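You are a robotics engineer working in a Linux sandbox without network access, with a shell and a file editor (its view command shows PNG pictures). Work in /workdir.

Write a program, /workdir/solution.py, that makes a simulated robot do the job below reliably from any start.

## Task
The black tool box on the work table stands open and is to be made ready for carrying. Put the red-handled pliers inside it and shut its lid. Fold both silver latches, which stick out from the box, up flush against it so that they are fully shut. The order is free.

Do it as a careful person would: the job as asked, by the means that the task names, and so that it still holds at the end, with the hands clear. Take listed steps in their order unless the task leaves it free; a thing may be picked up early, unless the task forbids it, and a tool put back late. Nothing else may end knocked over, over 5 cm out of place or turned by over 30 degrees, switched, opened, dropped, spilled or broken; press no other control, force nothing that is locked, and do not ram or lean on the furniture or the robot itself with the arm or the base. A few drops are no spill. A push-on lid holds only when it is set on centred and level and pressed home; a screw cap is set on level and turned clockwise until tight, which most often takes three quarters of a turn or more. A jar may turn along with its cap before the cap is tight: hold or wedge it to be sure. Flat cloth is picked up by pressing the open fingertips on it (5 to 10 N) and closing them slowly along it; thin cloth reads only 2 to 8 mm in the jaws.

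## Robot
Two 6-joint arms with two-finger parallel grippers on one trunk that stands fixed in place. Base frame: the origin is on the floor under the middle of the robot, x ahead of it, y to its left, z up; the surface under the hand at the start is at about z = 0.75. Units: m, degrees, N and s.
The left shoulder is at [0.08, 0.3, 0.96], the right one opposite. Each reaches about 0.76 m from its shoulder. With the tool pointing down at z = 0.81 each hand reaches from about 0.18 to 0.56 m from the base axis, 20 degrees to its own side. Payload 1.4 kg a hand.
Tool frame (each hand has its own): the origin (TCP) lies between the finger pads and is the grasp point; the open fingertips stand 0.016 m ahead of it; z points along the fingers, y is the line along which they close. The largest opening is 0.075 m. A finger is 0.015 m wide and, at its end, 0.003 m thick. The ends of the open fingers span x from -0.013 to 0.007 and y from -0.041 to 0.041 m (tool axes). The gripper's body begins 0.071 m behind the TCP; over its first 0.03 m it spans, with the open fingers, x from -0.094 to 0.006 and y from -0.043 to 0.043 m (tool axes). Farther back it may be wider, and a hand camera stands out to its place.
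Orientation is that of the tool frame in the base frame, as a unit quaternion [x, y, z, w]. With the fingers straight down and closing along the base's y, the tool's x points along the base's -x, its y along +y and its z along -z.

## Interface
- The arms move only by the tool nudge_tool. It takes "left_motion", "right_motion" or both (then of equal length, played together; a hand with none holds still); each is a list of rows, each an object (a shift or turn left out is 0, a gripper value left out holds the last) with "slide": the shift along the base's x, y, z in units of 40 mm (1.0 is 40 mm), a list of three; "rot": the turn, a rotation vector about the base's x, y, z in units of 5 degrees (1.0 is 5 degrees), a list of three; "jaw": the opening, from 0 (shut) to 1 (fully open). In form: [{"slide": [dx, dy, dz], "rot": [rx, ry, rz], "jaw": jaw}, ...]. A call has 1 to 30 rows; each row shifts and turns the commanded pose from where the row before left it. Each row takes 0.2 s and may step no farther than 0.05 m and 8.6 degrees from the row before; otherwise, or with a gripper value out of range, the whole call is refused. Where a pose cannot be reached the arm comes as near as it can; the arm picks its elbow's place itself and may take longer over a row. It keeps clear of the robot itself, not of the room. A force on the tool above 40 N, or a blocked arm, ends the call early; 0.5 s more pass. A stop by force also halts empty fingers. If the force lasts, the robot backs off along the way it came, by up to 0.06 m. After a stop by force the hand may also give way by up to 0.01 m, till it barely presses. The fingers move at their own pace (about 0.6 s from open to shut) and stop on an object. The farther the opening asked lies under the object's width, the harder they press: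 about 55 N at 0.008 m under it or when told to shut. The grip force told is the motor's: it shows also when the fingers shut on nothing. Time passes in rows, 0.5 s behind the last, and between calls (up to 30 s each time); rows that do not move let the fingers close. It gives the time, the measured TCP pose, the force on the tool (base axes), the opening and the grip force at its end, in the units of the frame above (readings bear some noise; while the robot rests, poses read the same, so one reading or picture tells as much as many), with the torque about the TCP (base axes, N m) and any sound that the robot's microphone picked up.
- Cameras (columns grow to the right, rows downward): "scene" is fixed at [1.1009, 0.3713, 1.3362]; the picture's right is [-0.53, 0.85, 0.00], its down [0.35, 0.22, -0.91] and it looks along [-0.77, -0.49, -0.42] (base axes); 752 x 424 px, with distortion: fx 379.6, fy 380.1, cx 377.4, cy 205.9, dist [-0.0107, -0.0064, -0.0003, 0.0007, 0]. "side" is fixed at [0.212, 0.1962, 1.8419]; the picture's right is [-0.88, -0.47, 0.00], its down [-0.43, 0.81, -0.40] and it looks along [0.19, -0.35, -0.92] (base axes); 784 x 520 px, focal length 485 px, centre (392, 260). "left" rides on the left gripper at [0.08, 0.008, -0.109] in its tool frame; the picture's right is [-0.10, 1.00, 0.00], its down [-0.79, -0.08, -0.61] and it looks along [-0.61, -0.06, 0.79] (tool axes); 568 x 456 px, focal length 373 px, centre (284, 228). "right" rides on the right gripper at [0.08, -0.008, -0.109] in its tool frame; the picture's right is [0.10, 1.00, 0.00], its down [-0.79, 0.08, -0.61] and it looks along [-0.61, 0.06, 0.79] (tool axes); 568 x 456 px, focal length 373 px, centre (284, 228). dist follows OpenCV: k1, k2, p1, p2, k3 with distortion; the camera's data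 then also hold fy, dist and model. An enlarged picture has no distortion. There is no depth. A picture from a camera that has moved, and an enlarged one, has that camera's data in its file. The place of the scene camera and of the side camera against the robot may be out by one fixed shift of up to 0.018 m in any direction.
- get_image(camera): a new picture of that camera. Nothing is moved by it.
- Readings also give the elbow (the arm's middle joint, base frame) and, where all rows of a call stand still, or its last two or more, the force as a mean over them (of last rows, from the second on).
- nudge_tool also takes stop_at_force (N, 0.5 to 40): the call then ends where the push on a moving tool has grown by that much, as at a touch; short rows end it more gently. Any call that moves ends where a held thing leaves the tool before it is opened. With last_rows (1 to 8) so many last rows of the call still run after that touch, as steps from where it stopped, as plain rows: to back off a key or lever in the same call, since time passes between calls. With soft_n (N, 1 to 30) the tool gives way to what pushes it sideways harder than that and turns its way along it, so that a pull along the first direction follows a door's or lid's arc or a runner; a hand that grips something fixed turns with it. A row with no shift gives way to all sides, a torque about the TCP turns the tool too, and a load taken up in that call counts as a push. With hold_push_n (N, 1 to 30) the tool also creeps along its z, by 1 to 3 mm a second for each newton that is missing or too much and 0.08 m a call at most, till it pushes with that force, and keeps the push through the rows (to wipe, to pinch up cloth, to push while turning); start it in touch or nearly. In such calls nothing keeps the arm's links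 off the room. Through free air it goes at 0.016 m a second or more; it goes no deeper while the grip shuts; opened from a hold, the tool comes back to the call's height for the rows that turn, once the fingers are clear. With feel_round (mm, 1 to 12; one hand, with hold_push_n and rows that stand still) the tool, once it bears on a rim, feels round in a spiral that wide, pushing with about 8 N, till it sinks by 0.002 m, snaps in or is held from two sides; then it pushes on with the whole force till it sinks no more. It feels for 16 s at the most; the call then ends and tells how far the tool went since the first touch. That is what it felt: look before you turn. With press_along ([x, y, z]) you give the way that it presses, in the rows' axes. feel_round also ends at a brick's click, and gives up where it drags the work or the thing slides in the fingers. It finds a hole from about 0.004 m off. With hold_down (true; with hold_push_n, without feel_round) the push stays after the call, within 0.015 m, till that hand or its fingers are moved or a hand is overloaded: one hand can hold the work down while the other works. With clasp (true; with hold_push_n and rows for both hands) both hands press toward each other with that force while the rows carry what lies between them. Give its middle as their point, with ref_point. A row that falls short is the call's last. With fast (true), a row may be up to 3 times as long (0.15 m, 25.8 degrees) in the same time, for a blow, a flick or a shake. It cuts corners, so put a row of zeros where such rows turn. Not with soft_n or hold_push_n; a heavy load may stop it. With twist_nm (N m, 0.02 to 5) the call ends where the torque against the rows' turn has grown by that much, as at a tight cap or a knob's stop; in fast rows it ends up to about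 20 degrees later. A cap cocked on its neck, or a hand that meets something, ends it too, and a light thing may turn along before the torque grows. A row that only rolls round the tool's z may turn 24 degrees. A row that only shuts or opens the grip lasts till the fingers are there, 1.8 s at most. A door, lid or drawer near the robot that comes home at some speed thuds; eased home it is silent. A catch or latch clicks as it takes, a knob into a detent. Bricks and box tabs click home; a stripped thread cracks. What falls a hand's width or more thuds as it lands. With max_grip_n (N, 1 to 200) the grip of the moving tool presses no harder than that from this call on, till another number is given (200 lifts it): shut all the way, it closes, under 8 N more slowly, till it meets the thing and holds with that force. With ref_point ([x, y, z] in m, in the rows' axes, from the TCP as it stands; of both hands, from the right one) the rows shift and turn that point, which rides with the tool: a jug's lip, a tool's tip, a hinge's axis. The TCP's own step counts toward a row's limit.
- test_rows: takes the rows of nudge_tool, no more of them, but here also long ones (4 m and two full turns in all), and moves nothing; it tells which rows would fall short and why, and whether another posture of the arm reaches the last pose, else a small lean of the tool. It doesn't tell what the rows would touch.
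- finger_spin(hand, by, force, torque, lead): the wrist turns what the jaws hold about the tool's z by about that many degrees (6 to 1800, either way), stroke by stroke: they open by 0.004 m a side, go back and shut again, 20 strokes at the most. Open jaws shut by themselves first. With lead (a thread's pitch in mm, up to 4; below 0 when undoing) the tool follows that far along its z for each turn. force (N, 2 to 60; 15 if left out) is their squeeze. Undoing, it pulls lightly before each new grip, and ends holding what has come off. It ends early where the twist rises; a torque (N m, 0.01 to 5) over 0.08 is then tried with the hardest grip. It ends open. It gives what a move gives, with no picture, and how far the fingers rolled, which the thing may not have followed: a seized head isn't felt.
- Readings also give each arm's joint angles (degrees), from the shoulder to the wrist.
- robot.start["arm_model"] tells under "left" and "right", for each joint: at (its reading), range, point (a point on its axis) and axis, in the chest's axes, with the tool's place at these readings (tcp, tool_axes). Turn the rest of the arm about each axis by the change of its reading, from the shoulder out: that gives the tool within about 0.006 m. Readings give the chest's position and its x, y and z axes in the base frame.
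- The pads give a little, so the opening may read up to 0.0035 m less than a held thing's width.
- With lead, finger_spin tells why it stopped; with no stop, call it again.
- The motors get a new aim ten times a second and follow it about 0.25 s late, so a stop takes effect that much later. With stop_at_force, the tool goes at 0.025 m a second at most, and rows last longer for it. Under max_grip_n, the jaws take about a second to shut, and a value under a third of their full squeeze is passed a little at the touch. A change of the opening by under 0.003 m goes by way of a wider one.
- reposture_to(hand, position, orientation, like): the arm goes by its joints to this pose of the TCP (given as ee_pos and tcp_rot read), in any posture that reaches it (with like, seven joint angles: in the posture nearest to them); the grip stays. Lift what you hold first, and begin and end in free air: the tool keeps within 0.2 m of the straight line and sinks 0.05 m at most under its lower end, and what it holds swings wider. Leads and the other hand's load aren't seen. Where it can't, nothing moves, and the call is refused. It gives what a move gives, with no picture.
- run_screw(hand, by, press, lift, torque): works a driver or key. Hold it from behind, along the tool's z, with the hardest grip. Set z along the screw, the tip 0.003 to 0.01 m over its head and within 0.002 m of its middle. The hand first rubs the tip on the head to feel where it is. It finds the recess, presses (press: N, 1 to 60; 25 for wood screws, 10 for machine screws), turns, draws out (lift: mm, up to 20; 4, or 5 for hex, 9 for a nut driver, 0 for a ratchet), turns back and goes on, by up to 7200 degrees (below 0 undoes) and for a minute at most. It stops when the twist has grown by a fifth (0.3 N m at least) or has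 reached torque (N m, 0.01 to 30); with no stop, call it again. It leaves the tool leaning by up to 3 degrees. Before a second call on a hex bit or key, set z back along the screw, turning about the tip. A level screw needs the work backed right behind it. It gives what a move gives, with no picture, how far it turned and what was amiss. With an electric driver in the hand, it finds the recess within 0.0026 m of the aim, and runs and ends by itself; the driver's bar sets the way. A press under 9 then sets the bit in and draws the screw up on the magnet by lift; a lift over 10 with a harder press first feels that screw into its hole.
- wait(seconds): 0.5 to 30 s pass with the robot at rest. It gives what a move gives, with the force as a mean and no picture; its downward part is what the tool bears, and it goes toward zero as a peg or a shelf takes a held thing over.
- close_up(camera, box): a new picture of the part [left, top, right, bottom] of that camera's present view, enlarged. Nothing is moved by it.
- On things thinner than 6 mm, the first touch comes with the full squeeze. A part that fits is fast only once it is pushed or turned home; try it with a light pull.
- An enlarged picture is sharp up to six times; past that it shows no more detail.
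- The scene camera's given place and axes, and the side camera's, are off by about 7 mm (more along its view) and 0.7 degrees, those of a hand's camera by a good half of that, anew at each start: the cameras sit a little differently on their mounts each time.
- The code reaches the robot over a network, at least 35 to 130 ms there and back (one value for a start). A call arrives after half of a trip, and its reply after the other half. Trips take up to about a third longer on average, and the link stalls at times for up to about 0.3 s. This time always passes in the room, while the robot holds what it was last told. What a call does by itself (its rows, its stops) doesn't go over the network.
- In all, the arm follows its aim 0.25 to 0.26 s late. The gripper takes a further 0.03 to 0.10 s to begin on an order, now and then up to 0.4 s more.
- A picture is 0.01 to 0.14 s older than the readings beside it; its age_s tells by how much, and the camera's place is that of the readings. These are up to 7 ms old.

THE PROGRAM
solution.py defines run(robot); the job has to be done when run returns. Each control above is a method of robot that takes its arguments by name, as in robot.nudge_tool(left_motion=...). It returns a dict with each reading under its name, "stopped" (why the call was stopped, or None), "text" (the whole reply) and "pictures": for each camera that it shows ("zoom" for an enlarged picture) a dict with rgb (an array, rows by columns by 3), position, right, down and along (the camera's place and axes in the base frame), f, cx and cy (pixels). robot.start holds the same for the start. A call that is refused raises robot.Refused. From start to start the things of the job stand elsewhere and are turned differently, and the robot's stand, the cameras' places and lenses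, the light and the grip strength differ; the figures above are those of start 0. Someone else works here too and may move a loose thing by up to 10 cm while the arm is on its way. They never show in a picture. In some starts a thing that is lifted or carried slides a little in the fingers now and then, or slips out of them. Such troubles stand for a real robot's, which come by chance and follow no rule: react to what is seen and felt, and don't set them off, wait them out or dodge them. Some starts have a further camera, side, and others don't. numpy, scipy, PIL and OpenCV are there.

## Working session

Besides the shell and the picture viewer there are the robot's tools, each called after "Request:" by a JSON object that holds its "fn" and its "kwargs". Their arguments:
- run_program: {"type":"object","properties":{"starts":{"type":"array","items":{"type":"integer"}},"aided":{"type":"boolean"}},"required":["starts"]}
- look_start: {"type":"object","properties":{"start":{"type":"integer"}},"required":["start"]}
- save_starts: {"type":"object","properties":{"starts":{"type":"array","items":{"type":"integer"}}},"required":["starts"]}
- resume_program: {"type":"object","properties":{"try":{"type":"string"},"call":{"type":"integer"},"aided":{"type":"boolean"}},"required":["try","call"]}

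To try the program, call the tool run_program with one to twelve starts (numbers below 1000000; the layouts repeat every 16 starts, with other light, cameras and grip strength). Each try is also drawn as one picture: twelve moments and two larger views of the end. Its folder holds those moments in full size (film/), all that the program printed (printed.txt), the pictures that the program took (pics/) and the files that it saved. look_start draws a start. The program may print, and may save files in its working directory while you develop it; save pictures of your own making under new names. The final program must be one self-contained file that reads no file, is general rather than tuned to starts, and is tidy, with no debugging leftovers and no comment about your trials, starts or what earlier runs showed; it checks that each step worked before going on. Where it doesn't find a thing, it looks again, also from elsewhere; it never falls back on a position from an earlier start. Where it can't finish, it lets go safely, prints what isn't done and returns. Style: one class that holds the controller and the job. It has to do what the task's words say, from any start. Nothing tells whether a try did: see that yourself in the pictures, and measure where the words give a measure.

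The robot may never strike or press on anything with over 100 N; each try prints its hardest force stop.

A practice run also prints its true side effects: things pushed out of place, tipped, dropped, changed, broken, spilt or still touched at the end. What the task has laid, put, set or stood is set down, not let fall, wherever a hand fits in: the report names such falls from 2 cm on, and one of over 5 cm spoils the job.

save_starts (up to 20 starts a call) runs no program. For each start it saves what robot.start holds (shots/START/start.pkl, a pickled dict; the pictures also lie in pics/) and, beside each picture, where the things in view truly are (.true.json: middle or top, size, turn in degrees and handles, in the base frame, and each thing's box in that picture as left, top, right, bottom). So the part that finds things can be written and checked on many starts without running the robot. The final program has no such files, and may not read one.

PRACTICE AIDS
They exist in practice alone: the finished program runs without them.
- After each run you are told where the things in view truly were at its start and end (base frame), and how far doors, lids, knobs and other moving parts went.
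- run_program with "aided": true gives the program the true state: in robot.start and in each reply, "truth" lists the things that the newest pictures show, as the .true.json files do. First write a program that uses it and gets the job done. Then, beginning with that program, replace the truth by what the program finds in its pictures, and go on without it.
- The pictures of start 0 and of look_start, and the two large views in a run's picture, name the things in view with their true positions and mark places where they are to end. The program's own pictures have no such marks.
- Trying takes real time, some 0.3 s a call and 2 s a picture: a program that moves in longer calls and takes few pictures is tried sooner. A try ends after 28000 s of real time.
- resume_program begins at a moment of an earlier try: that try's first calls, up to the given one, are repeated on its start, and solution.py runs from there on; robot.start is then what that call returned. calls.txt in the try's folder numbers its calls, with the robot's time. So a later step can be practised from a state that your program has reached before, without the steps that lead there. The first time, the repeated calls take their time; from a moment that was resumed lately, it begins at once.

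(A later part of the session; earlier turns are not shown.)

```bash
cd /workdir; ls; ls dev runs; wc -l main.py; cat main.py
```

```text
dev
dump.py
gm.py
main.py
mont.py
pics
runs
shots
solution.py
start0
v
dev:
base.py
cam1.pkl
dims.pkl
e2.py
e3.py
fitdims.py
grip.py
handfit.py
kin.py
off.py
t.py
t_box.py

runs:
002_start1
003_start1
004_start1
846 main.py
"""Puts the pliers into the tool box, eases its lid shut and folds up both latches.

The box is found by fitting a model of its edges to the pictures. Every fit also tells how far
that camera and its arm are out, so the hands are aimed by where they truly are. Each step picks
the best of many tool paths by reach and clearance, and is checked before the next one begins.
Units are metres and degrees; joint angles and the estimator's state are in radians.
"""
import cv2
import numpy as np
from numpy.linalg import inv, norm
from scipy.ndimage import map_coordinates
from scipy.optimize import minimize
from scipy.spatial.transform import Rotation

X, Y, Z = range(3)
SIDES = ("left", "right")

# The box. Its frame lies in the middle of its floor: x toward the hinge, y along it, z up.
DEPTH, LENGTH, WALL = 0.1025, 0.2, 0.003  # half depth, half length, wall
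BOTTOM, RIM, LID_TOP = -0.004, 0.1185, 0.1745
HINGE = (0.108, 0.0, 0.1195)
LATCH_PIVOTS = ((-0.1085, 0.11, 0.091), (-0.1085, -0.11, 0.091))
LATCH_PLATE = ((-0.0115, -0.021, -0.002), (-0.0085, 0.021, 0.052))  # from its pivot, when shut
BODY, LID, LEFT_LATCH, RIGHT_LATCH = range(4)
PART_NAMES = ("body", "lid", "left latch", "right latch")
WIDE_OPEN = (0.0, 105.0, 100.0, 100.0)
LID_BALANCE = 66.0  # about here the lid stands by itself

# The pliers. Their frame lies between the handles' front ends, x toward the jaws.
HANDLE_X = (-0.079, -0.04, -0.02, 0.0, 0.013)
HANDLE_Y = (0.0205, 0.0205, 0.019, 0.0168, 0.015)
PLIERS_HALF_HEIGHT = 0.008

# The robot.
TABLE = 0.75
CLUTTER = 0.09  # the hands travel higher than this above the table
OPEN, TIP = 0.075, 0.016
UPPER_ARM, FOREARM, FOREARM_CRANK, WRIST = 0.264, 0.2522, 0.2402, 0.074
TOOL_LENGTH, TOOL_CRANK = 0.1663, 0.044
TRUNK = (((-0.06, -0.44, 0.8), (0.17, 0.44, 0.87)), ((-0.05, -0.04, 0.87), (0.04, 0.04, 1.6)))
DOWN = np.diag([-1.0, 1.0, -1.0, 1.0])
# Balls (x, y, z, radius) in the tool's frame; a finger's y counts from its pad outward.
FINGER_BALLS = np.array([
    (-0.005, 0.001, 0.010, 0.007), (-0.007, 0.003, -0.004, 0.011), (-0.005, 0.006, -0.022, 0.012),
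    (-0.025, 0.005, -0.022, 0.011), (-0.008, 0.012, -0.044, 0.016), (-0.035, 0.012, -0.044, 0.016),
    (-0.060, 0.012, -0.050, 0.014), (-0.082, 0.012, -0.060, 0.013), (-0.008, 0.017, -0.065, 0.016),
    (-0.045, 0.017, -0.065, 0.016)])
HAND_BALLS = np.array(
    [(x, y, -0.075, 0.017) for x in (-0.008, -0.044, -0.08) for y in (-0.034, -0.011, 0.011, 0.034)]
    + [(-0.044, 0, z, 0.033) for z in (-0.1, -0.135, -0.17)] + [(-0.08, 0, -0.095, 0.02)]
    + [(x, 0, -0.12, 0.012) for x in (0.0, 0.025, 0.05)] + [(0.086, 0, -0.117, 0.025)])


def turn(axis, degrees):
    """Turns about a frame's own axis, as 4 x 4 matrices."""
    angle = np.radians(degrees)
    pose = np.zeros(np.shape(angle) + (4, 4)) + np.eye(4)
    i, j = (axis + 1) % 3, (axis + 2) % 3
    pose[..., i, i] = pose[..., j, j] = np.cos(angle)
    pose[..., j, i], pose[..., i, j] = np.sin(angle), -np.sin(angle)
    return pose


def shift(x=0.0, y=0.0, z=0.0):
    """Shifts, as 4 x 4 matrices."""
    offset = np.stack(np.broadcast_arrays(x, y, z), -1)
    pose = np.zeros(offset.shape[:-1] + (4, 4)) + np.eye(4)
    pose[..., :3, 3] = offset
    return pose


def to_pose(vector):
    """The pose for a shift and a rotation vector."""
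    vector = np.asarray(vector, float)
    pose = shift(vector[..., 0], vector[..., 1], vector[..., 2])
    pose[..., :3, :3] = Rotation.from_rotvec(vector[..., 3:]).as_matrix()
    return pose


def to_vector(pose):
    """The shift and the rotation vector of a pose."""
    return np.r_[pose[:3, 3], Rotation.from_matrix(pose[:3, :3]).as_rotvec()]


def place(pose, points):
    """Points (n, 3) of a frame in the frame that holds it."""
    return np.asarray(points) @ np.swapaxes(pose[..., :3, :3], -1, -2) + pose[..., None, :3, 3]


def grid(*values):
    """All combinations of the values, each as a column."""
    return [axis.reshape(-1, 1) for axis in np.meshgrid(*(np.asarray(v, float) for v in values))]


def leaning(heading, tilt, lean=0.0):
    """The tool with its fingers down, tilted forward by tilt and sideways by lean."""
    return turn(Z, heading) @ turn(X, lean) @ turn(Y, -np.asarray(tilt)) @ DOWN


class ToolBoxPacker:
    """The controller and the job. A step that cannot go on raises RuntimeError."""

    ROWS = {"box": 0, "left arm": 1, "right arm": 2, "left": 3, "right": 4, "scene": 5, "side": 6}

    def __init__(self, robot):
        self.robot = robot
        self.reading = start = robot.start
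        self.rng = np.random.default_rng(0)
        self.fixed_cameras = [name for name in ("side", "scene") if name in start["pictures"]]
        self.shoulder, self.joint_sign, self.joint_range = {}, {}, {}
        for side in SIDES:
            model = start["arm_model"][side]
            points, axes = np.array(model["point"]) + start["chest position"], np.array(model["axis"])
            self.shoulder[side] = np.r_[points[0, :2], points[1, 2]]
            self.joint_sign[side] = np.sign([axes[0, Z], 1, 1, 1, -axes[5, X], -axes[6, Z]])
            self.joint_range[side] = np.sort([self.joints_from(side, end) for end in np.transpose(model["range"])], 0)
        self.aim = {side: self.read_pose(side) for side in SIDES}
        self.trim = {side: np.zeros(3) for side in SIDES}
        self.jaw = {side: OPEN for side in SIDES}
        self.load = {side: None for side in SIDES}  # the pliers' pose in the hand that holds them
        self.lenses = {side: dict(start["pictures"][side]) for side in SIDES}
        self.lens_mounts = {side: inv(self.aim[side]) @ self.given_pose(self.lenses[side]) for side in SIDES}

        # The estimator: the box's pose, each arm's joint errors and each camera's mounting error.
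        self.state = np.zeros((len(self.ROWS), 6))
        self.state[0, Z] = TABLE + 0.01
        arm = np.radians([1.0, 1.0, 1.5, 2.0, 2.0, 4.0])
        hand_camera = np.r_[0.002, 0.002, 0.003, np.radians([0.4] * 3)]
        fixed_camera = np.r_[0.01, 0.01, 0.013, np.radians([0.6] * 3)]
        box = np.r_[1.0, 1.0, 0.015, np.radians([2.0, 2.0, 180.0])]
        self.covariance = np.diag(np.r_[box, arm, arm, hand_camera, hand_camera, fixed_camera, fixed_camera] ** 2)
        self.last_look = {side: self.read_joints(side) for side in SIDES}
        self.box_found = False
        self.angles = np.array(WIDE_OPEN)
        self.build_box_model()

    # ------------------------------------------------------------------ kinematics

    def joints_from(self, side, degrees):
        """Heading, shoulder, elbow, wrist pitch, wrist swing and roll from the seven readings."""
        return np.radians(np.delete(degrees, 2) - [0, 0, 0, 0, 90, 0]) * self.joint_sign[side]

    def read_joints(self, side):
        return self.joints_from(side, self.reading[side + "_joint angles"])

    def read_pose(self, side):
        pose = shift(*self.reading[side + "_ee_pos"])
        pose[:3, :3] = Rotation.from_quat(self.reading[side + "_tcp_rot"]).as_matrix()
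        return pose

    def joint_errors(self, side):
        return self.state[self.ROWS[side + " arm"]]

    def joints(self, side):
        """The joints' true angles."""
        return self.inverse(side, self.read_pose(side))[0] + self.joint_errors(side)

    def tool(self, side):
        """The tool's true pose."""
        return self.forward(side, self.joints(side))

    def links(self, side, joints):
        """The frames of the upper arm, the forearm, the wrist and the tool; z runs along each."""
        q = np.moveaxis(np.degrees(joints), -1, 0)
        crank = np.degrees(FOREARM_CRANK)
        upper = shift(*self.shoulder[side]) @ turn(Z, q[0]) @ shift(x=0.02) @ turn(Y, q[1])
        fore = upper @ shift(z=UPPER_ARM) @ turn(Y, q[2] - crank)
        wrist = fore @ shift(z=FOREARM) @ turn(Y, q[3] + crank)
        tool = wrist @ shift(z=WRIST) @ turn(X, q[4]) @ turn(Z, q[5]) @ shift(TOOL_CRANK, 0, TOOL_LENGTH)
        return upper, fore, wrist, tool

    def forward(self, side, joints):
        return self.links(side, joints)[-1]

    def inverse(self, side, pose):
        """The joint angles for tool poses, and the degrees left to the nearest joint limit."""
        x, z = pose[..., :3, X], pose[..., :3, Z]
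        centre = pose[..., :3, 3] - TOOL_LENGTH * z - TOOL_CRANK * x - self.shoulder[side]
        heading = np.arctan2(centre[..., Y], centre[..., X])
        cos, sin = np.cos(heading), np.sin(heading)
        swing = np.arcsin(np.clip(z[..., X] * sin - z[..., Y] * cos, -1, 1))
        pitch = (np.arctan2(z[..., X] * cos + z[..., Y] * sin, z[..., Z]) + 0.6) % (2 * np.pi) - 0.6
        out = np.hypot(centre[..., X], centre[..., Y]) - 0.02 - WRIST * np.sin(pitch)
        up = centre[..., Z] - WRIST * np.cos(pitch)
        bend = np.arccos(np.clip((out**2 + up**2 - UPPER_ARM**2 - FOREARM**2) / (2 * UPPER_ARM * FOREARM), -1, 1))
        shoulder = np.arctan2(out, up) - np.arctan2(FOREARM * np.sin(bend), UPPER_ARM + FOREARM * np.cos(bend))
        elbow = bend + FOREARM_CRANK
        unrolled = np.stack([np.cos(pitch) * cos, np.cos(pitch) * sin, -np.sin(pitch)], -1)
        roll = np.arctan2((x * np.cross(z, unrolled)).sum(-1), (x * unrolled).sum(-1))
        joints = np.stack([heading, shoulder, elbow, pitch - shoulder - elbow, swing, roll], -1)
        return joints, self.joint_room(side, joints)

    def joint_room(self, side, joints):
        """Degrees to the nearest limit, by the true and by the read angles; a straight elbow is one."""
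        low, high = self.joint_range[side]
        errors = self.joint_errors(side)
        room = np.minimum(joints - low - np.maximum(errors, 0), high - joints + np.minimum(errors, 0)).min(-1)
        return np.degrees(np.minimum(room, joints[..., 2] - FOREARM_CRANK - np.radians(14)))

    # ------------------------------------------------------------------ the box and the room

    def build_box_model(self):
        """Sets up the box's solids and points along its edges, each in the frame of the shut box."""
        solids, edges = [], []
        for part, closed, rim in ((BODY, BOTTOM, RIM), (LID, LID_TOP, RIM + 0.001)):
            inner = closed + (-BOTTOM if part == BODY else -WALL)
            name = PART_NAMES[part]
            solids.append((part, "floor" if part == BODY else name, (-DEPTH, -LENGTH, closed), (DEPTH, LENGTH, inner)))
            for s in (-1, 1):
                solids.append((part, name, (s * DEPTH, -LENGTH, closed), (s * (DEPTH - WALL), LENGTH, rim)))
                solids.append((part, name, (-DEPTH, s * LENGTH, closed), (DEPTH, s * (LENGTH - WALL), rim)))
            for inset, far in ((0.0, closed), (WALL, inner)):
                corners = np.array([(-1, -1), (-1, 1), (1, 1), (1, -1)]) * (DEPTH - inset, LENGTH - inset)
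                for a, b in zip(corners, np.roll(corners, 1, 0)):
                    edges += [(part, (*a, rim), (*b, rim)), (part, (*a, far), (*b, far)), (part, (*a, rim), (*a, far))]
        solids.append((LID, "handle", (-0.008, -0.075, LID_TOP + 0.022), (0.008, 0.075, LID_TOP + 0.038)))
        for part, pivot in zip((LEFT_LATCH, RIGHT_LATCH), LATCH_PIVOTS):
            low, high = np.add(LATCH_PLATE, pivot)
            solids.append((part, PART_NAMES[part], low, high))
            x = (low[X] + high[X]) / 2
            corners = [(x, low[Y], low[Z]), (x, low[Y], high[Z]), (x, high[Y], high[Z]), (x, high[Y], low[Z])]
            edges += [(part, a, b) for a, b in zip(corners, corners[1:])]
        self.solid_part, self.solid_name, low, high = (np.array(column) for column in zip(*solids))
        self.solid_frame, self.solid_half = shift(*((low + high) / 2).T), abs(high - low) / 2
        starts, steps, parts, numbers = [], [], [], []
        for number, (part, a, b) in enumerate(edges):
            count = int(norm(np.subtract(b, a)) / (0.014 if part <= LID else 0.006))
            starts.append(np.linspace(a, b, 2 * count + 1)[1::2])
            steps += [np.subtract(b, a) / count] * count
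            parts += [part] * count
            numbers += [number] * count
        self.edge_point, self.edge_step = np.vstack(starts), np.array(steps)
        self.edge_part, self.edge_number = np.array(parts), np.array(numbers)

    @staticmethod
    def part_pose(part, angle):
        """Where the lid or a latch stands in the box's frame when it is open by that angle."""
        pivot = np.array(HINGE if part == LID else LATCH_PIVOTS[part - LEFT_LATCH])
        return shift(*pivot) @ turn(Y, angle if part == LID else -np.asarray(angle)) @ shift(*-pivot)

    def part_poses(self, angles):
        return np.array([np.eye(4)] + [self.part_pose(part, angles[part]) for part in range(LID, RIGHT_LATCH + 1)])

    def edges(self, angles):
        """The points on the box's edges and the step from each to the next, in the box's frame."""
        poses = self.part_poses(angles)[self.edge_part]
        points = np.einsum("nij,nj->ni", poses[:, :3, :3], self.edge_point) + poses[:, :3, 3]
        return points, np.einsum("nij,nj->ni", poses[:, :3, :3], self.edge_step)

    @staticmethod
    def box_from(vector):
        x, y, z, roll, pitch, yaw = np.moveaxis(vector, -1, 0)
        return shift(x, y, z) @ turn(Z, np.degrees(yaw)) @ turn(Y, np.degrees(pitch)) @ turn(X, np.degrees(roll))

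    @property
    def box(self):
        return self.box_from(self.state[0])

    @property
    def table(self):
        """The table's height: that of the box's lower end."""
        if not self.box_found:
            return TABLE
        return place(self.box, [(0, -LENGTH, BOTTOM), (0, LENGTH, BOTTOM)])[:, Z].min()

    def solids(self, angles=None, box=None, floor=0.0):
        """The frames, half sizes and names of all that is in the way, with the table raised by floor."""
        low, high = np.transpose(TRUNK + (((-2, -2, 0), (2, 2, self.table + floor)),), (1, 0, 2))
        frames, halves, names = shift(*((low + high) / 2).T), (high - low) / 2, np.array(["trunk", "trunk", "table"])
        if box is None and not self.box_found:
            return frames, halves, names
        parts = self.part_poses(self.angles if angles is None else angles)[self.solid_part]
        placed = (self.box if box is None else box) @ parts @ self.solid_frame
        return np.vstack([frames, placed]), np.vstack([halves, self.solid_half]), np.r_[names, self.solid_name]

    def balls(self, side, joints, jaw):
        """Balls that cover an arm: those of the fingers, the hand, the forearm and the upper arm."""
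        upper, fore, wrist, tool = self.links(side, joints)
        finger = FINGER_BALLS + (0, jaw / 2, 0, 0)
        groups = (
            (tool, np.vstack([finger, finger * (1, -1, 1, 1)])),
            (tool, HAND_BALLS),
            (wrist, np.array([(0, 0, 0, 0.044), (-0.04, 0, WRIST, 0.04), (-0.068, 0, WRIST, 0.04)])),
< truncated lines 315-640 >
...t(picture, place(view, points))[0]
            tangent = self.project(picture, place(view, points + steps))[0] - pixels
            length = norm(tangent, axis=1) + 1e-9
            tangent /= length[:, None]
            normal = tangent[:, ::-1] * (1, -1)
            across = np.arange(-radius - 1, radius + 1.1, 0.5)
            probes = (pixels[:, None, None] + across[:, None, None] * normal[:, None, None]
                      + along[:, None] * tangent[:, None, None])
            profile = map_coordinates(picture["light"], [probes[..., 1], probes[..., 0]], order=1, mode="nearest").mean(2)
            slope = abs(profile[:, 2:] - profile[:, :-2])
            peak = slope[:, 1:-1] * (slope[:, 1:-1] >= np.maximum(slope[:, 2:], slope[:, :-2]))
            strength, across = np.clip(peak / 0.07, 0, 1) * (peak > 0.018), across[2:-2]
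            nearest = np.argmax(strength * np.exp(-(across / radius) ** 2), 1)
            targets = pixels + across[nearest, None] * normal
            strength, length = strength[np.arange(len(nearest)), nearest], np.minimum(length, 8)

            def misfit(change):
                moved = self.edges(angles + np.r_[0, np.degrees(change[6:])])[0][seen]
                return ((self.project(picture, place(view @ to_pose(change[:6]), moved))[0] - targets) * normal).sum(1)

            change = np.zeros(9)
            error = misfit(change)
            slopes = np.transpose([misfit(step) - error for step in 1e-5 * np.eye(9)]) / 1e-5
            for _ in range(3):
                weight = strength * length / 8 / (1 + ((error + slopes @ change) / (0.3 * radius + 0.3)) ** 2)
                information = slopes.T @ (slopes * weight[:, None])
                change = -np.linalg.solve(information + np.diag([4e4] * 3 + [1e3] * 3 + [1e2] * 3), slopes.T @ (weight * error))
            view = view @ to_pose(change[:6])
            angles = np.clip(angles + np.r_[0, np.degrees(change[6:])], 0, WIDE_OPEN)
        fitting = (abs(error + slopes @ change) < 1.2) * np.minimum(2 * strength, 1) * length
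        fitted, expected = (np.bincount(self.edge_part[seen], values, 4) for values in (fitting, length))
        return {"view": view, "angles": angles, "information": information[:6, :6], "fitted": fitted,
                "expected": expected, "support": fitted.sum() - 0.4 * expected.sum()}

    def guesses_nearby(self, picture):
        """The likeliest poses of the box in the camera's frame, within the estimate's uncertainty."""
        view, slopes = self.predict(picture, self.state)
        spread = slopes @ self.covariance @ slopes.T + np.diag([0.002] * 3 + [0.003] * 3) ** 2
        seen = self.edges_in_sight(picture, view, self.angles)
        points, steps = (values[seen] for values in self.edges(self.angles))
        changes = np.zeros((1, 6))
        for scale, reach, kept in ((1.3, 9, 30), (0.5, 7, 12), (0.2, 3, 3)):
            scatter = scale * self.rng.multivariate_normal(np.zeros(6), spread, 2400)
            changes = np.vstack([changes, scatter + np.resize(changes, scatter.shape)])
            changes = changes[np.argsort(-self.edge_support(picture, view @ to_pose(changes), points, steps, reach))[:kept]]
        return [view, *(view @ to_pose(changes))]

    def guesses_anywhere(self, picture):
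        """The likeliest poses of the box in the camera's frame, from all over the table."""
        x, y, yaw = (v[:, 0] for v in grid(np.arange(0.3, 0.9, 0.016), np.arange(-0.55, 0.55, 0.016), np.arange(-110, 111, 5)))
        views = inv(self.camera_pose(picture)) @ shift(x, y, self.state[0, Z]) @ turn(Z, yaw)
        middles = np.array([(a, b, 0.02) for a in (-0.05, 0.05) for b in (-0.15, -0.05, 0.05, 0.15)])
        middles = np.vstack([middles, place(self.part_pose(LID, self.angles[LID]), middles + (0, 0, RIM + 0.01))])
        pixels, framed = self.project(picture, place(views, middles))
        u, v = np.moveaxis(np.rint(pixels * framed[..., None]).astype(int), -1, 0)
        dark = picture["light"] < np.log(110)
        plausible = np.flatnonzero(((dark[v, u] & framed).sum(1) >= 0.75 * framed.sum(1)) & (framed.mean(1) > 0.4))
        points, steps = self.edges(self.angles)
        support = np.zeros(len(plausible))
        for first in range(0, len(plausible), 3000):
            batch = plausible[first:first + 3000]
            support[first:first + 3000] = self.edge_support(picture, views[batch], points[::7], steps[::7], 9)
        chosen = []
        for i in plausible[np.argsort(-support)[:1500]]:
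            if len(chosen) < 40 and all(np.hypot(x[i] - x[j], y[i] - y[j]) > 0.03 or abs(yaw[i] - yaw[j]) > 8 for j in chosen):
                chosen.append(i)
        guesses = []
        for view in views[chosen]:
            seen = self.edges_in_sight(picture, view, self.angles)
            for scale, reach in ((1.0, 7), (0.4, 3)):
                near = view @ to_pose(scale * self.rng.normal(size=(300, 6)) * (0.01, 0.01, 0.008, 0.025, 0.025, 0.04))
                support = self.edge_support(picture, near, points[seen][::2], steps[seen][::2], reach)
                view = near[np.argmax(support)]
            guesses.append((support.max(), view))
        return [view for _, view in sorted(guesses, key=lambda guess: -guess[0])[:5]]

    def predict(self, picture, state):
        """The box's pose in the camera's frame, and how it changes with the state."""
        def view(values):
            return inv(self.camera_pose(picture, values)) @ self.box_from(values[0])

        expected = view(state)
        changes = 1e-5 * np.eye(state.size).reshape(-1, *state.shape)
        return expected, np.transpose([to_vector(inv(expected) @ view(state + change)) for change in changes]) / 1e-5

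    def loosen(self, row, spread):
        """Adds uncertainty to six values of the state."""
        index = 6 * self.ROWS[row] + np.arange(6)
        self.covariance[index, index] += np.square(spread)

    def box_may_have_slid(self, distance):
        self.loosen("box", (distance, distance, 0, 0, 0, 5 * distance))

    def fuse(self, picture, fit):
        """Takes a fit into the estimate, by an iterated Kalman step."""
        noise = inv(fit["information"] / 6 + np.eye(6)) + np.diag([0.001] * 3 + [0.002] * 3) ** 2
        state = self.state
        for _ in range(3):
            view, slopes = self.predict(picture, state)
            surprise = to_vector(inv(view) @ fit["view"]) + slopes @ (state - self.state).ravel()
            spread = slopes @ self.covariance @ slopes.T + noise
            if surprise @ np.linalg.solve(spread, surprise) > 30:
                self.box_may_have_slid(0.05)
                spread = slopes @ self.covariance @ slopes.T + noise
            gain = self.covariance @ slopes.T @ inv(spread)
            state = self.state + (gain @ surprise).reshape(state.shape)
        self.state, self.covariance = state, self.covariance - gain @ spread @ gain.T

    def observe(self, picture, anywhere=False):
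        """Fits the box to a picture and, if it fits well, brings the estimate up to date."""
        name = picture["name"]
        if name in SIDES:
            moved = norm(picture["joints"] - self.last_look[name])
            self.loosen(name + " arm", np.radians(np.full(6, 0.1 + 0.2 * np.sqrt(moved))))
            self.last_look[name] = picture["joints"]
        guesses = self.guesses_anywhere(picture) if anywhere else self.guesses_nearby(picture)
        fits = [self.fit_box(picture, view, (6, 5, 4, 3, 2, 2)) for view in guesses]
        fit = max(fits, key=lambda fit: fit["support"], default=None)
        if fit is None or fit["expected"].sum() < 500 or fit["fitted"].sum() < 0.6 * fit["expected"].sum():
            return None
        if anywhere:
            box = self.camera_pose(picture) @ fit["view"]
            self.state[0, [0, 1, 5]] = box[X, 3], box[Y, 3], np.arctan2(box[Y, X], box[X, X])
            self.box_may_have_slid(0.1)
        self.fuse(picture, fit)
        self.box_found = True
        if fit["fitted"][LID] > max(150, 0.6 * fit["expected"][LID]):
            self.angles[LID] = fit["angles"][LID]
        return fit

    def measure_angle(self, part, pictures):
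        """The angle at which the lid or a latch fits the pictures best, and the support for each angle."""
        candidates = np.arange(0, WIDE_OPEN[part] + 1, 2.5)
        support = np.zeros(len(candidates))
        for picture in pictures:
            view = inv(self.camera_pose(picture)) @ self.box
            for i, angle in enumerate(candidates):
                angles = np.where(np.arange(4) == part, angle, self.angles)
                seen = self.edges_in_sight(picture, view, angles) & (self.edge_part == part)
                points, steps = (values[seen] for values in self.edges(angles))
                support[i] += self.edge_support(picture, view, points, steps, 5 if part == LID else 3)
        return candidates[np.argmax(support)], support

    def find_box(self, lid_moved=False):
        """Looks for the box with the fixed cameras, and with the hands' if these do not show it."""
        pictures = [self.take_picture(camera) for camera in self.fixed_cameras]
        if lid_moved:
            self.angles[LID] = self.measure_angle(LID, pictures)[0]
        if self.box_found and any([self.observe(picture) for picture in pictures]):
            return
        for picture in pictures:
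            if self.observe(picture, anywhere=True):
                for other in pictures:
                    if other is not picture:
                        self.observe(other)
                return
        for heading in (0, -25, 25):
            for side in SIDES:
                inward = (heading - 30) * (1 if side == "left" else -1)
                self.travel(side, shift(*self.shoulder[side]) @ turn(Z, inward) @ shift(0.27, 0, 0.16) @ leaning(0, 25))
                found = self.observe(self.take_picture(side), anywhere=True)
                self.park(side)
                if found:
                    return
        raise RuntimeError("the tool box was not found")

    def sight_box(self, side, before=None):
        """Looks at the box with a hand's camera, if possible from a posture like that of the pose before."""
        for attempt in range(4):
            near = self.inverse(side, before)[0] if before is not None and attempt < 2 else None
            self.travel(side, self.viewpoint(side, place(self.box, self.edges(self.angles)[0]), self.edge_number, near))
            if self.observe(self.take_picture(side)):
                return
            self.box_may_have_slid(0.005)
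            self.find_box()
        raise RuntimeError(f"the {side} hand's camera does not find the box")

    # ------------------------------------------------------------------ finding the pliers

    @staticmethod
    def pliers_pattern(x, y):
        """Weights over the pliers' plane: for red on the handles and none around, and for steel."""
        off_handle = np.hypot(x - np.clip(x, HANDLE_X[0], HANDLE_X[-1]), abs(y) - np.interp(x, HANDLE_X, HANDLE_Y))
        off_head = np.hypot(x - np.clip(x, 0.045, 0.08), y)
        red = 1.0 * (off_handle < 0.0065) - 0.6 * ((off_handle > 0.009) & (off_handle < 0.022))
        steel = 1.0 * (off_head < 0.009) - 0.6 * ((off_head > 0.014) & (off_head < 0.024) & (x > 0.04))
        return red.astype(np.float32), steel.astype(np.float32)

    def plane_view(self, picture, plane, x, y):
        """Redness, brightness and visibility of points (x, y) on a plane."""
        camera = self.camera_pose(picture)
        points = place(plane, np.stack([x.ravel(), y.ravel(), 0 * x.ravel()], 1))
        pixels, seen = self.project(picture, place(inv(camera), points))
        coarse = np.zeros(x.shape, bool)
        coarse[::3, ::3] = True
        free = self.unblocked(points[coarse.ravel()], camera[:3, 3], self.solids(), self.robot_balls())
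        free = np.kron(free.reshape(x[::3, ::3].shape), np.ones((3, 3), bool))[:x.shape[0], :x.shape[1]]
        u, v = pixels.astype(np.float32).T.reshape(2, *x.shape)
        r, g, b = cv2.remap(picture["rgb"].astype(np.float32), u, v, cv2.INTER_LINEAR).transpose(2, 0, 1)
        red = np.clip(((r - np.maximum(g, b)) / (r + 15) - 0.15) / 0.2, 0, 1) * np.clip(3 - 10 * (g - b) / (r + 15), 0, 1)
        framed = seen.reshape(x.shape)
        return red * framed, np.clip((np.minimum(g, b) - 50) / 70, 0, 1) * framed, framed & free

    def match_pliers(self, picture, plane, half, cell=0.002):
        """The pliers' pose on a plane, within half (x, y) of its origin, and their score; 1 is a full match."""
        x, y = np.meshgrid(*(np.arange(-h - 0.1, h + 0.1, cell) for h in half))
        red, bright, seen = self.plane_view(picture, plane, x, y)
        a, b = np.meshgrid(*[np.arange(-round(0.106 / cell), round(0.106 / cell) + 1) * cell] * 2)
        area = (self.pliers_pattern(a, b)[0] > 0).sum()
        best = (-np.inf,)
        for heading in np.arange(0, 360, 6):
            cos, sin = np.cos(np.radians(heading)), np.sin(np.radians(heading))
            handles, head = self.pliers_pattern(a * cos + b * sin, b * cos - a * sin)
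            score = cv2.filter2D(np.float32(red - 0.25 * seen), -1, handles, borderType=cv2.BORDER_CONSTANT)
            score += 0.6 * cv2.filter2D(np.float32(bright * seen), -1, head, borderType=cv2.BORDER_CONSTANT)
            score += 0.25 * handles.sum() * cv2.blur(np.float32(seen), (25, 25))
            i = np.unravel_index(np.argmax(score), score.shape)
            best = max(best, (score[i], x[i], y[i], heading))
        near = np.hypot(x - best[1], y - best[2]) < 0.12
        a, b = np.meshgrid(np.arange(-0.11, 0.11, 0.0015), np.arange(-0.045, 0.0451, 0.0015))
        handles, head = self.pliers_pattern(a, b)
        used = (handles != 0) | (head != 0)
        a, b, handles, head = a[used], b[used], handles[used], head[used]

        def sample(image, guess):
            cos, sin = np.cos(np.radians(guess[2])), np.sin(np.radians(guess[2]))
            u = (guess[0] / 1000 + a * cos - b * sin - x[0, 0]) / cell
            v = (guess[1] / 1000 + a * sin + b * cos - y[0, 0]) / cell
            return map_coordinates(image, [v, u], order=1)

        red, steel = cv2.GaussianBlur(np.float32(red), (0, 0), 0.8), np.float32(bright * seen)
        guess = np.array([1000 * best[1], 1000 * best[2], best[3]])
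        guess = minimize(lambda g: -sample(red, g) @ handles - 0.3 * sample(steel, g) @ head, guess, method="Nelder-Mead",
                         options={"initial_simplex": guess + 2 * np.eye(4, 3), "xatol": 0.2, "fatol": 1}).x
        redness, visible = sample(red, guess), sample(np.float32(seen), guess)
        shown = np.maximum(redness, visible)[handles > 0].sum()
        pose = plane @ shift(guess[0] / 1000, guess[1] / 1000) @ turn(Z, guess[2])
        return pose, redness @ handles / max(shown, 0.35 * (handles > 0).sum()), shown / (handles > 0).sum()
```

```bash
cd /workdir; sed -n 255,450p main.py
```

```text
    @property
    def box(self):
        return self.box_from(self.state[0])

    @property
    def table(self):
        """The table's height: that of the box's lower end."""
        if not self.box_found:
            return TABLE
        return place(self.box, [(0, -LENGTH, BOTTOM), (0, LENGTH, BOTTOM)])[:, Z].min()

    def solids(self, angles=None, box=None, floor=0.0):
        """The frames, half sizes and names of all that is in the way, with the table raised by floor."""
        low, high = np.transpose(TRUNK + (((-2, -2, 0), (2, 2, self.table + floor)),), (1, 0, 2))
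        frames, halves, names = shift(*((low + high) / 2).T), (high - low) / 2, np.array(["trunk", "trunk", "table"])
        if box is None and not self.box_found:
            return frames, halves, names
        parts = self.part_poses(self.angles if angles is None else angles)[self.solid_part]
        placed = (self.box if box is None else box) @ parts @ self.solid_frame
        return np.vstack([frames, placed]), np.vstack([halves, self.solid_half]), np.r_[names, self.solid_name]

    def balls(self, side, joints, jaw):
        """Balls that cover an arm: those of the fingers, the hand, the forearm and the upper arm."""
        upper, fore, wrist, tool = self.links(side, joints)
        finger = FINGER_BALLS + (0, jaw / 2, 0, 0)
        groups = (
            (tool, np.vstack([finger, finger * (1, -1, 1, 1)])),
            (tool, HAND_BALLS),
            (wrist, np.array([(0, 0, 0, 0.044), (-0.04, 0, WRIST, 0.04), (-0.068, 0, WRIST, 0.04)])),
            (fore, np.array([(-0.055 * (1 - s), 0, s * FOREARM, 0.038) for s in (0.2, 0.4, 0.6, 0.8)])),
            (upper, np.array([(0, 0, s * UPPER_ARM, 0.045) for s in (-0.15, 0, 0.2, 0.4, 0.6, 0.8, 1)])))
        return [(place(frame, balls[:, :3]), balls[:, 3]) for frame, balls in groups]

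    def arm_balls(self, side):
        centres, radii = zip(*self.balls(side, self.joints(side), self.reading[side + "_grip_width"]))
        return np.vstack(centres), np.concatenate(radii)

    def clearance(self, side, joints, jaw, solids, touch=(), load=None):
        """The least distance of the arm from the solids, from itself and from the other arm.

        The fingers and the pliers in them (load) may touch the solids named in touch.
        """
        frames, halves, names = solids
        fingers, hand, wrist, fore, upper = self.balls(side, joints, jaw)
        soft = [fingers]
        if load is not None:
            outline = [(x, y, 0) for x in np.linspace(-0.078, 0.012, 5) for y in (-0.018, 0.018)]
            outline += [(x, 0, 0) for x in (0.035, 0.06, 0.083)]
            soft.append((place(self.forward(side, joints) @ load, outline), np.full(len(outline), 0.011)))
        other = self.arm_balls(SIDES[side == "left"])
        least = np.full(joints.shape[:-1], np.inf)
        for groups, skipped in ((soft, touch), ([hand, wrist, fore], ())):
            centres = np.concatenate([group[0] for group in groups], -2)
            radii = np.concatenate([group[1] for group in groups])
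            for frame, half, name in zip(frames, halves, names):
                if name not in skipped:
                    beyond = abs((centres - frame[:3, 3]) @ frame[:3, :3]) - half
                    distance = norm(np.maximum(beyond, 0), axis=-1) + np.minimum(beyond.max(-1), 0)
                    least = np.minimum(least, (distance - radii).min(-1))
        pairs = [(group, upper) for group in (*soft, hand)] + [(group, other) for group in (*soft, hand, wrist, fore)]
        for (a, radii_a), (b, radii_b) in pairs:
            squares = (a**2).sum(-1)[..., None] + (b**2).sum(-1)[..., None, :] - 2 * a @ np.swapaxes(b, -1, -2)
            least = np.minimum(least, (np.sqrt(np.maximum(squares, 0)) - radii_a[:, None] - radii_b).min((-1, -2)))
        return least

    # ------------------------------------------------------------------ moving

    def move(self, side, poses, jaws=None, pace=0.03, **options):
        """Takes the tool through true poses in straight lines, pace metres a row at most."""
        poses = np.reshape(poses, (-1, 4, 4))
        jaws = np.broadcast_to(self.jaw[side] if jaws is None else jaws, len(poses))
        goals = shift(*self.trim[side]) @ self.forward(side, self.inverse(side, poses)[0] - self.joint_errors(side))
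        rows = []
        for goal, jaw in zip(goals, jaws):
            slide = goal[:3, 3] - self.aim[side][:3, 3]
            rotation = np.degrees(to_vector(goal @ inv(self.aim[side]))[3:])
            count = int(max(norm(slide) / pace, norm(rotation) / min(7.0, 400 * pace))) + 1
            rows += [{"slide": (slide / count / 0.04).tolist(), "rot": (rotation / count / 5).tolist(),
                      "jaw": float(np.clip(jaw / OPEN, 0, 1))}] * count
            self.aim[side], self.jaw[side] = goal, jaw
        for first in range(0, len(rows), 30):
            self.play(side, rows[first:first + 30], **options)

    def play(self, side, rows, **options):
        """Sends one call. If it ends early, the commanded pose starts anew from where the tool is."""
        try:
            self.reading = self.robot.nudge_tool(**{side + "_motion": rows}, **options)
            trouble = self.reading["stopped"] or ("out of reach" in self.reading["text"] and "a pose is out of reach")
        except self.robot.Refused as refusal:
            trouble = f"a move was refused ({refusal})"
        if trouble:
            self.aim[side], self.trim[side] = self.read_pose(side), np.zeros(3)
            raise RuntimeError(f"{side} hand: {trouble}")

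    def grip(self, side, opening, force=200):
        """Opens or shuts the fingers and returns the width that they reach."""
        self.jaw[side] = opening
        self.play(side, [{"jaw": float(opening / OPEN)}] * 4, max_grip_n=force)
        return self.reading[side + "_grip_width"]

    def miss(self, side, pose):
        """From the tool to where it should be."""
        return pose[:3, 3] - self.tool(side)[:3, 3]

    def settle(self, side, pose, within=0.002, most=0.02):
        """Offsets the commands till the soft arm has come to the pose; the offset stays."""
        for _ in range(4):
            miss = self.miss(side, pose)
            if norm(miss) < within:
                return
            self.trim[side] = self.trim[side] + 0.8 * miss
            self.trim[side] *= min(1.0, most / norm(self.trim[side]))
            self.move(side, pose, pace=0.01)

    def touch_down(self, side, pose, depth, give=0.004):
        """Lowers the tool from the pose till it lags by give, depth at most; returns how far it sank."""
        lag = self.miss(side, pose)[Z]
        for sunk in np.arange(0.003, depth + 0.003, 0.003):
            lower = shift(z=-sunk) @ pose
            self.move(side, lower, pace=0.01)
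            lag = max(lag, self.miss(side, lower)[Z])
            if self.miss(side, lower)[Z] < lag - give:
                break
        return pose[Z, 3] - self.tool(side)[Z, 3]

    def travel(self, side, pose, jaw=None, pace=0.04):
        """Goes through free air, above the things on the table, by way of other postures if need be."""
        jaw = self.jaw[side] if jaw is None else jaw
        start, goal = self.joints(side), self.inverse(side, pose)[0]
        solids = self.solids(floor=CLUTTER)

        def clearance(joints):
            return self.clearance(side, joints, max(jaw, self.jaw[side]), solids, load=self.load[side])

        needed = min(0.03, *clearance(np.array([start, goal]))) - 0.003
        thirds = np.linspace(start, goal, 4)
        for spread, count in ((0, 1), (8, 40), (16, 80), (30, 160), (45, 320)):
            corners = np.tile(thirds, (count, 1, 1))
            scatter = self.rng.normal(size=(count, 1, 6)) + 0.5 * self.rng.normal(size=(count, 2, 6))
            corners[:, 1:3] += np.radians(spread) * scatter * (0.7, 1, 1, 1, 0.7, 0.7)
            corners = corners[(self.joint_room(side, corners[:, 1:3]) > (5 if spread else 0)).all(1)]
            routes = np.concatenate([np.linspace(corners[:, k], corners[:, k + 1], 9, axis=1)[:, 1:]
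                                     for k in range(3)], 1)
            gaps = clearance(routes)
            cost = norm(np.diff(corners, axis=1), axis=-1).sum(1) + 100 * np.maximum(0.05 - gaps, 0).mean(1)
            cost[gaps.min(1) < needed] = np.inf
            if np.isfinite(cost).any():
                best = corners[np.argmin(cost)]
                steps = [np.linspace(a, b, int(abs(b - a).max() / np.radians(5)) + 2)[1:] for a, b in zip(best, best[1:])]
                self.trim[side] = np.zeros(3)
                self.move(side, self.forward(side, np.vstack(steps)), jaw, pace)
                return
        raise RuntimeError(f"{side} hand: no clear way through the air")

    def rest_pose(self, side):
        """Close to the shoulder and off to the hand's own side."""
        heading = 35 if side == "left" else -35
        return shift(*self.shoulder[side]) @ turn(Z, heading) @ shift(0.27, 0, 0.05) @ leaning(0, 15)

    def park(self, side):
        if norm(self.miss(side, self.rest_pose(side))) > 0.02:
            self.travel(side, self.rest_pose(side))

    def back_off(self, side):
        """Draws the hand out of a tight place in short straight moves."""
        self.trim[side] = np.zeros(3)
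        ways = np.array(grid(*[(-1, 0, 1)] * 3))[..., 0].T
        for _ in range(6):
            tool, joints = self.tool(side), self.joints(side)
            free = self.clearance(side, joints, self.jaw[side], self.solids(floor=CLUTTER), load=self.load[side])
            if free > 0.015:
                return
            steps = np.vstack([ways[ways.any(1) & (ways[:, Z] >= 0)], -tool[:3, Z]])
            steps = steps / norm(steps, axis=1)[:, None]
            reach = steps[:, None] * np.linspace(0.01, 0.04, 4)[:, None]
            paths = shift(*np.moveaxis(reach, -1, 0)) @ tool
            joints, room = self.inverse(side, paths)
            gaps = self.clearance(side, joints, self.jaw[side], self.solids(), load=self.load[side])
            merit = np.minimum(gaps, 0.03).mean(1) + 0.006 * (steps[:, Z] - steps @ tool[:3, Z]) - (room.min(1) < 1)
            self.move(side, paths[np.argmax(merit)], pace=0.012)

    def choose(self, paths, cost, sides=SIDES, jaw=OPEN, touch=(), angles=None, load=None, least=0.004):
        """The best of many tool paths by joint room, clearance and cost: (merit, side, index) or None.

        jaw, touch (as a list) and angles may differ from one pose of the paths to the next.
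        """
        count = paths.shape[1]
        jaws = np.broadcast_to(jaw, count)
        touches = touch if isinstance(touch, list) else [touch] * count
        stages = np.broadcast_to(self.angles if angles is None else angles, (count, 4))
        options = []
        for side in sides:
            joints, room = self.inverse(side, paths)
            room = room.min(1)
            smooth = abs(np.diff(joints, axis=1)).max((1, 2)) < np.radians(40)
            outward = joints[..., 0].mean(1) * (1 if side == "left" else -1)
```

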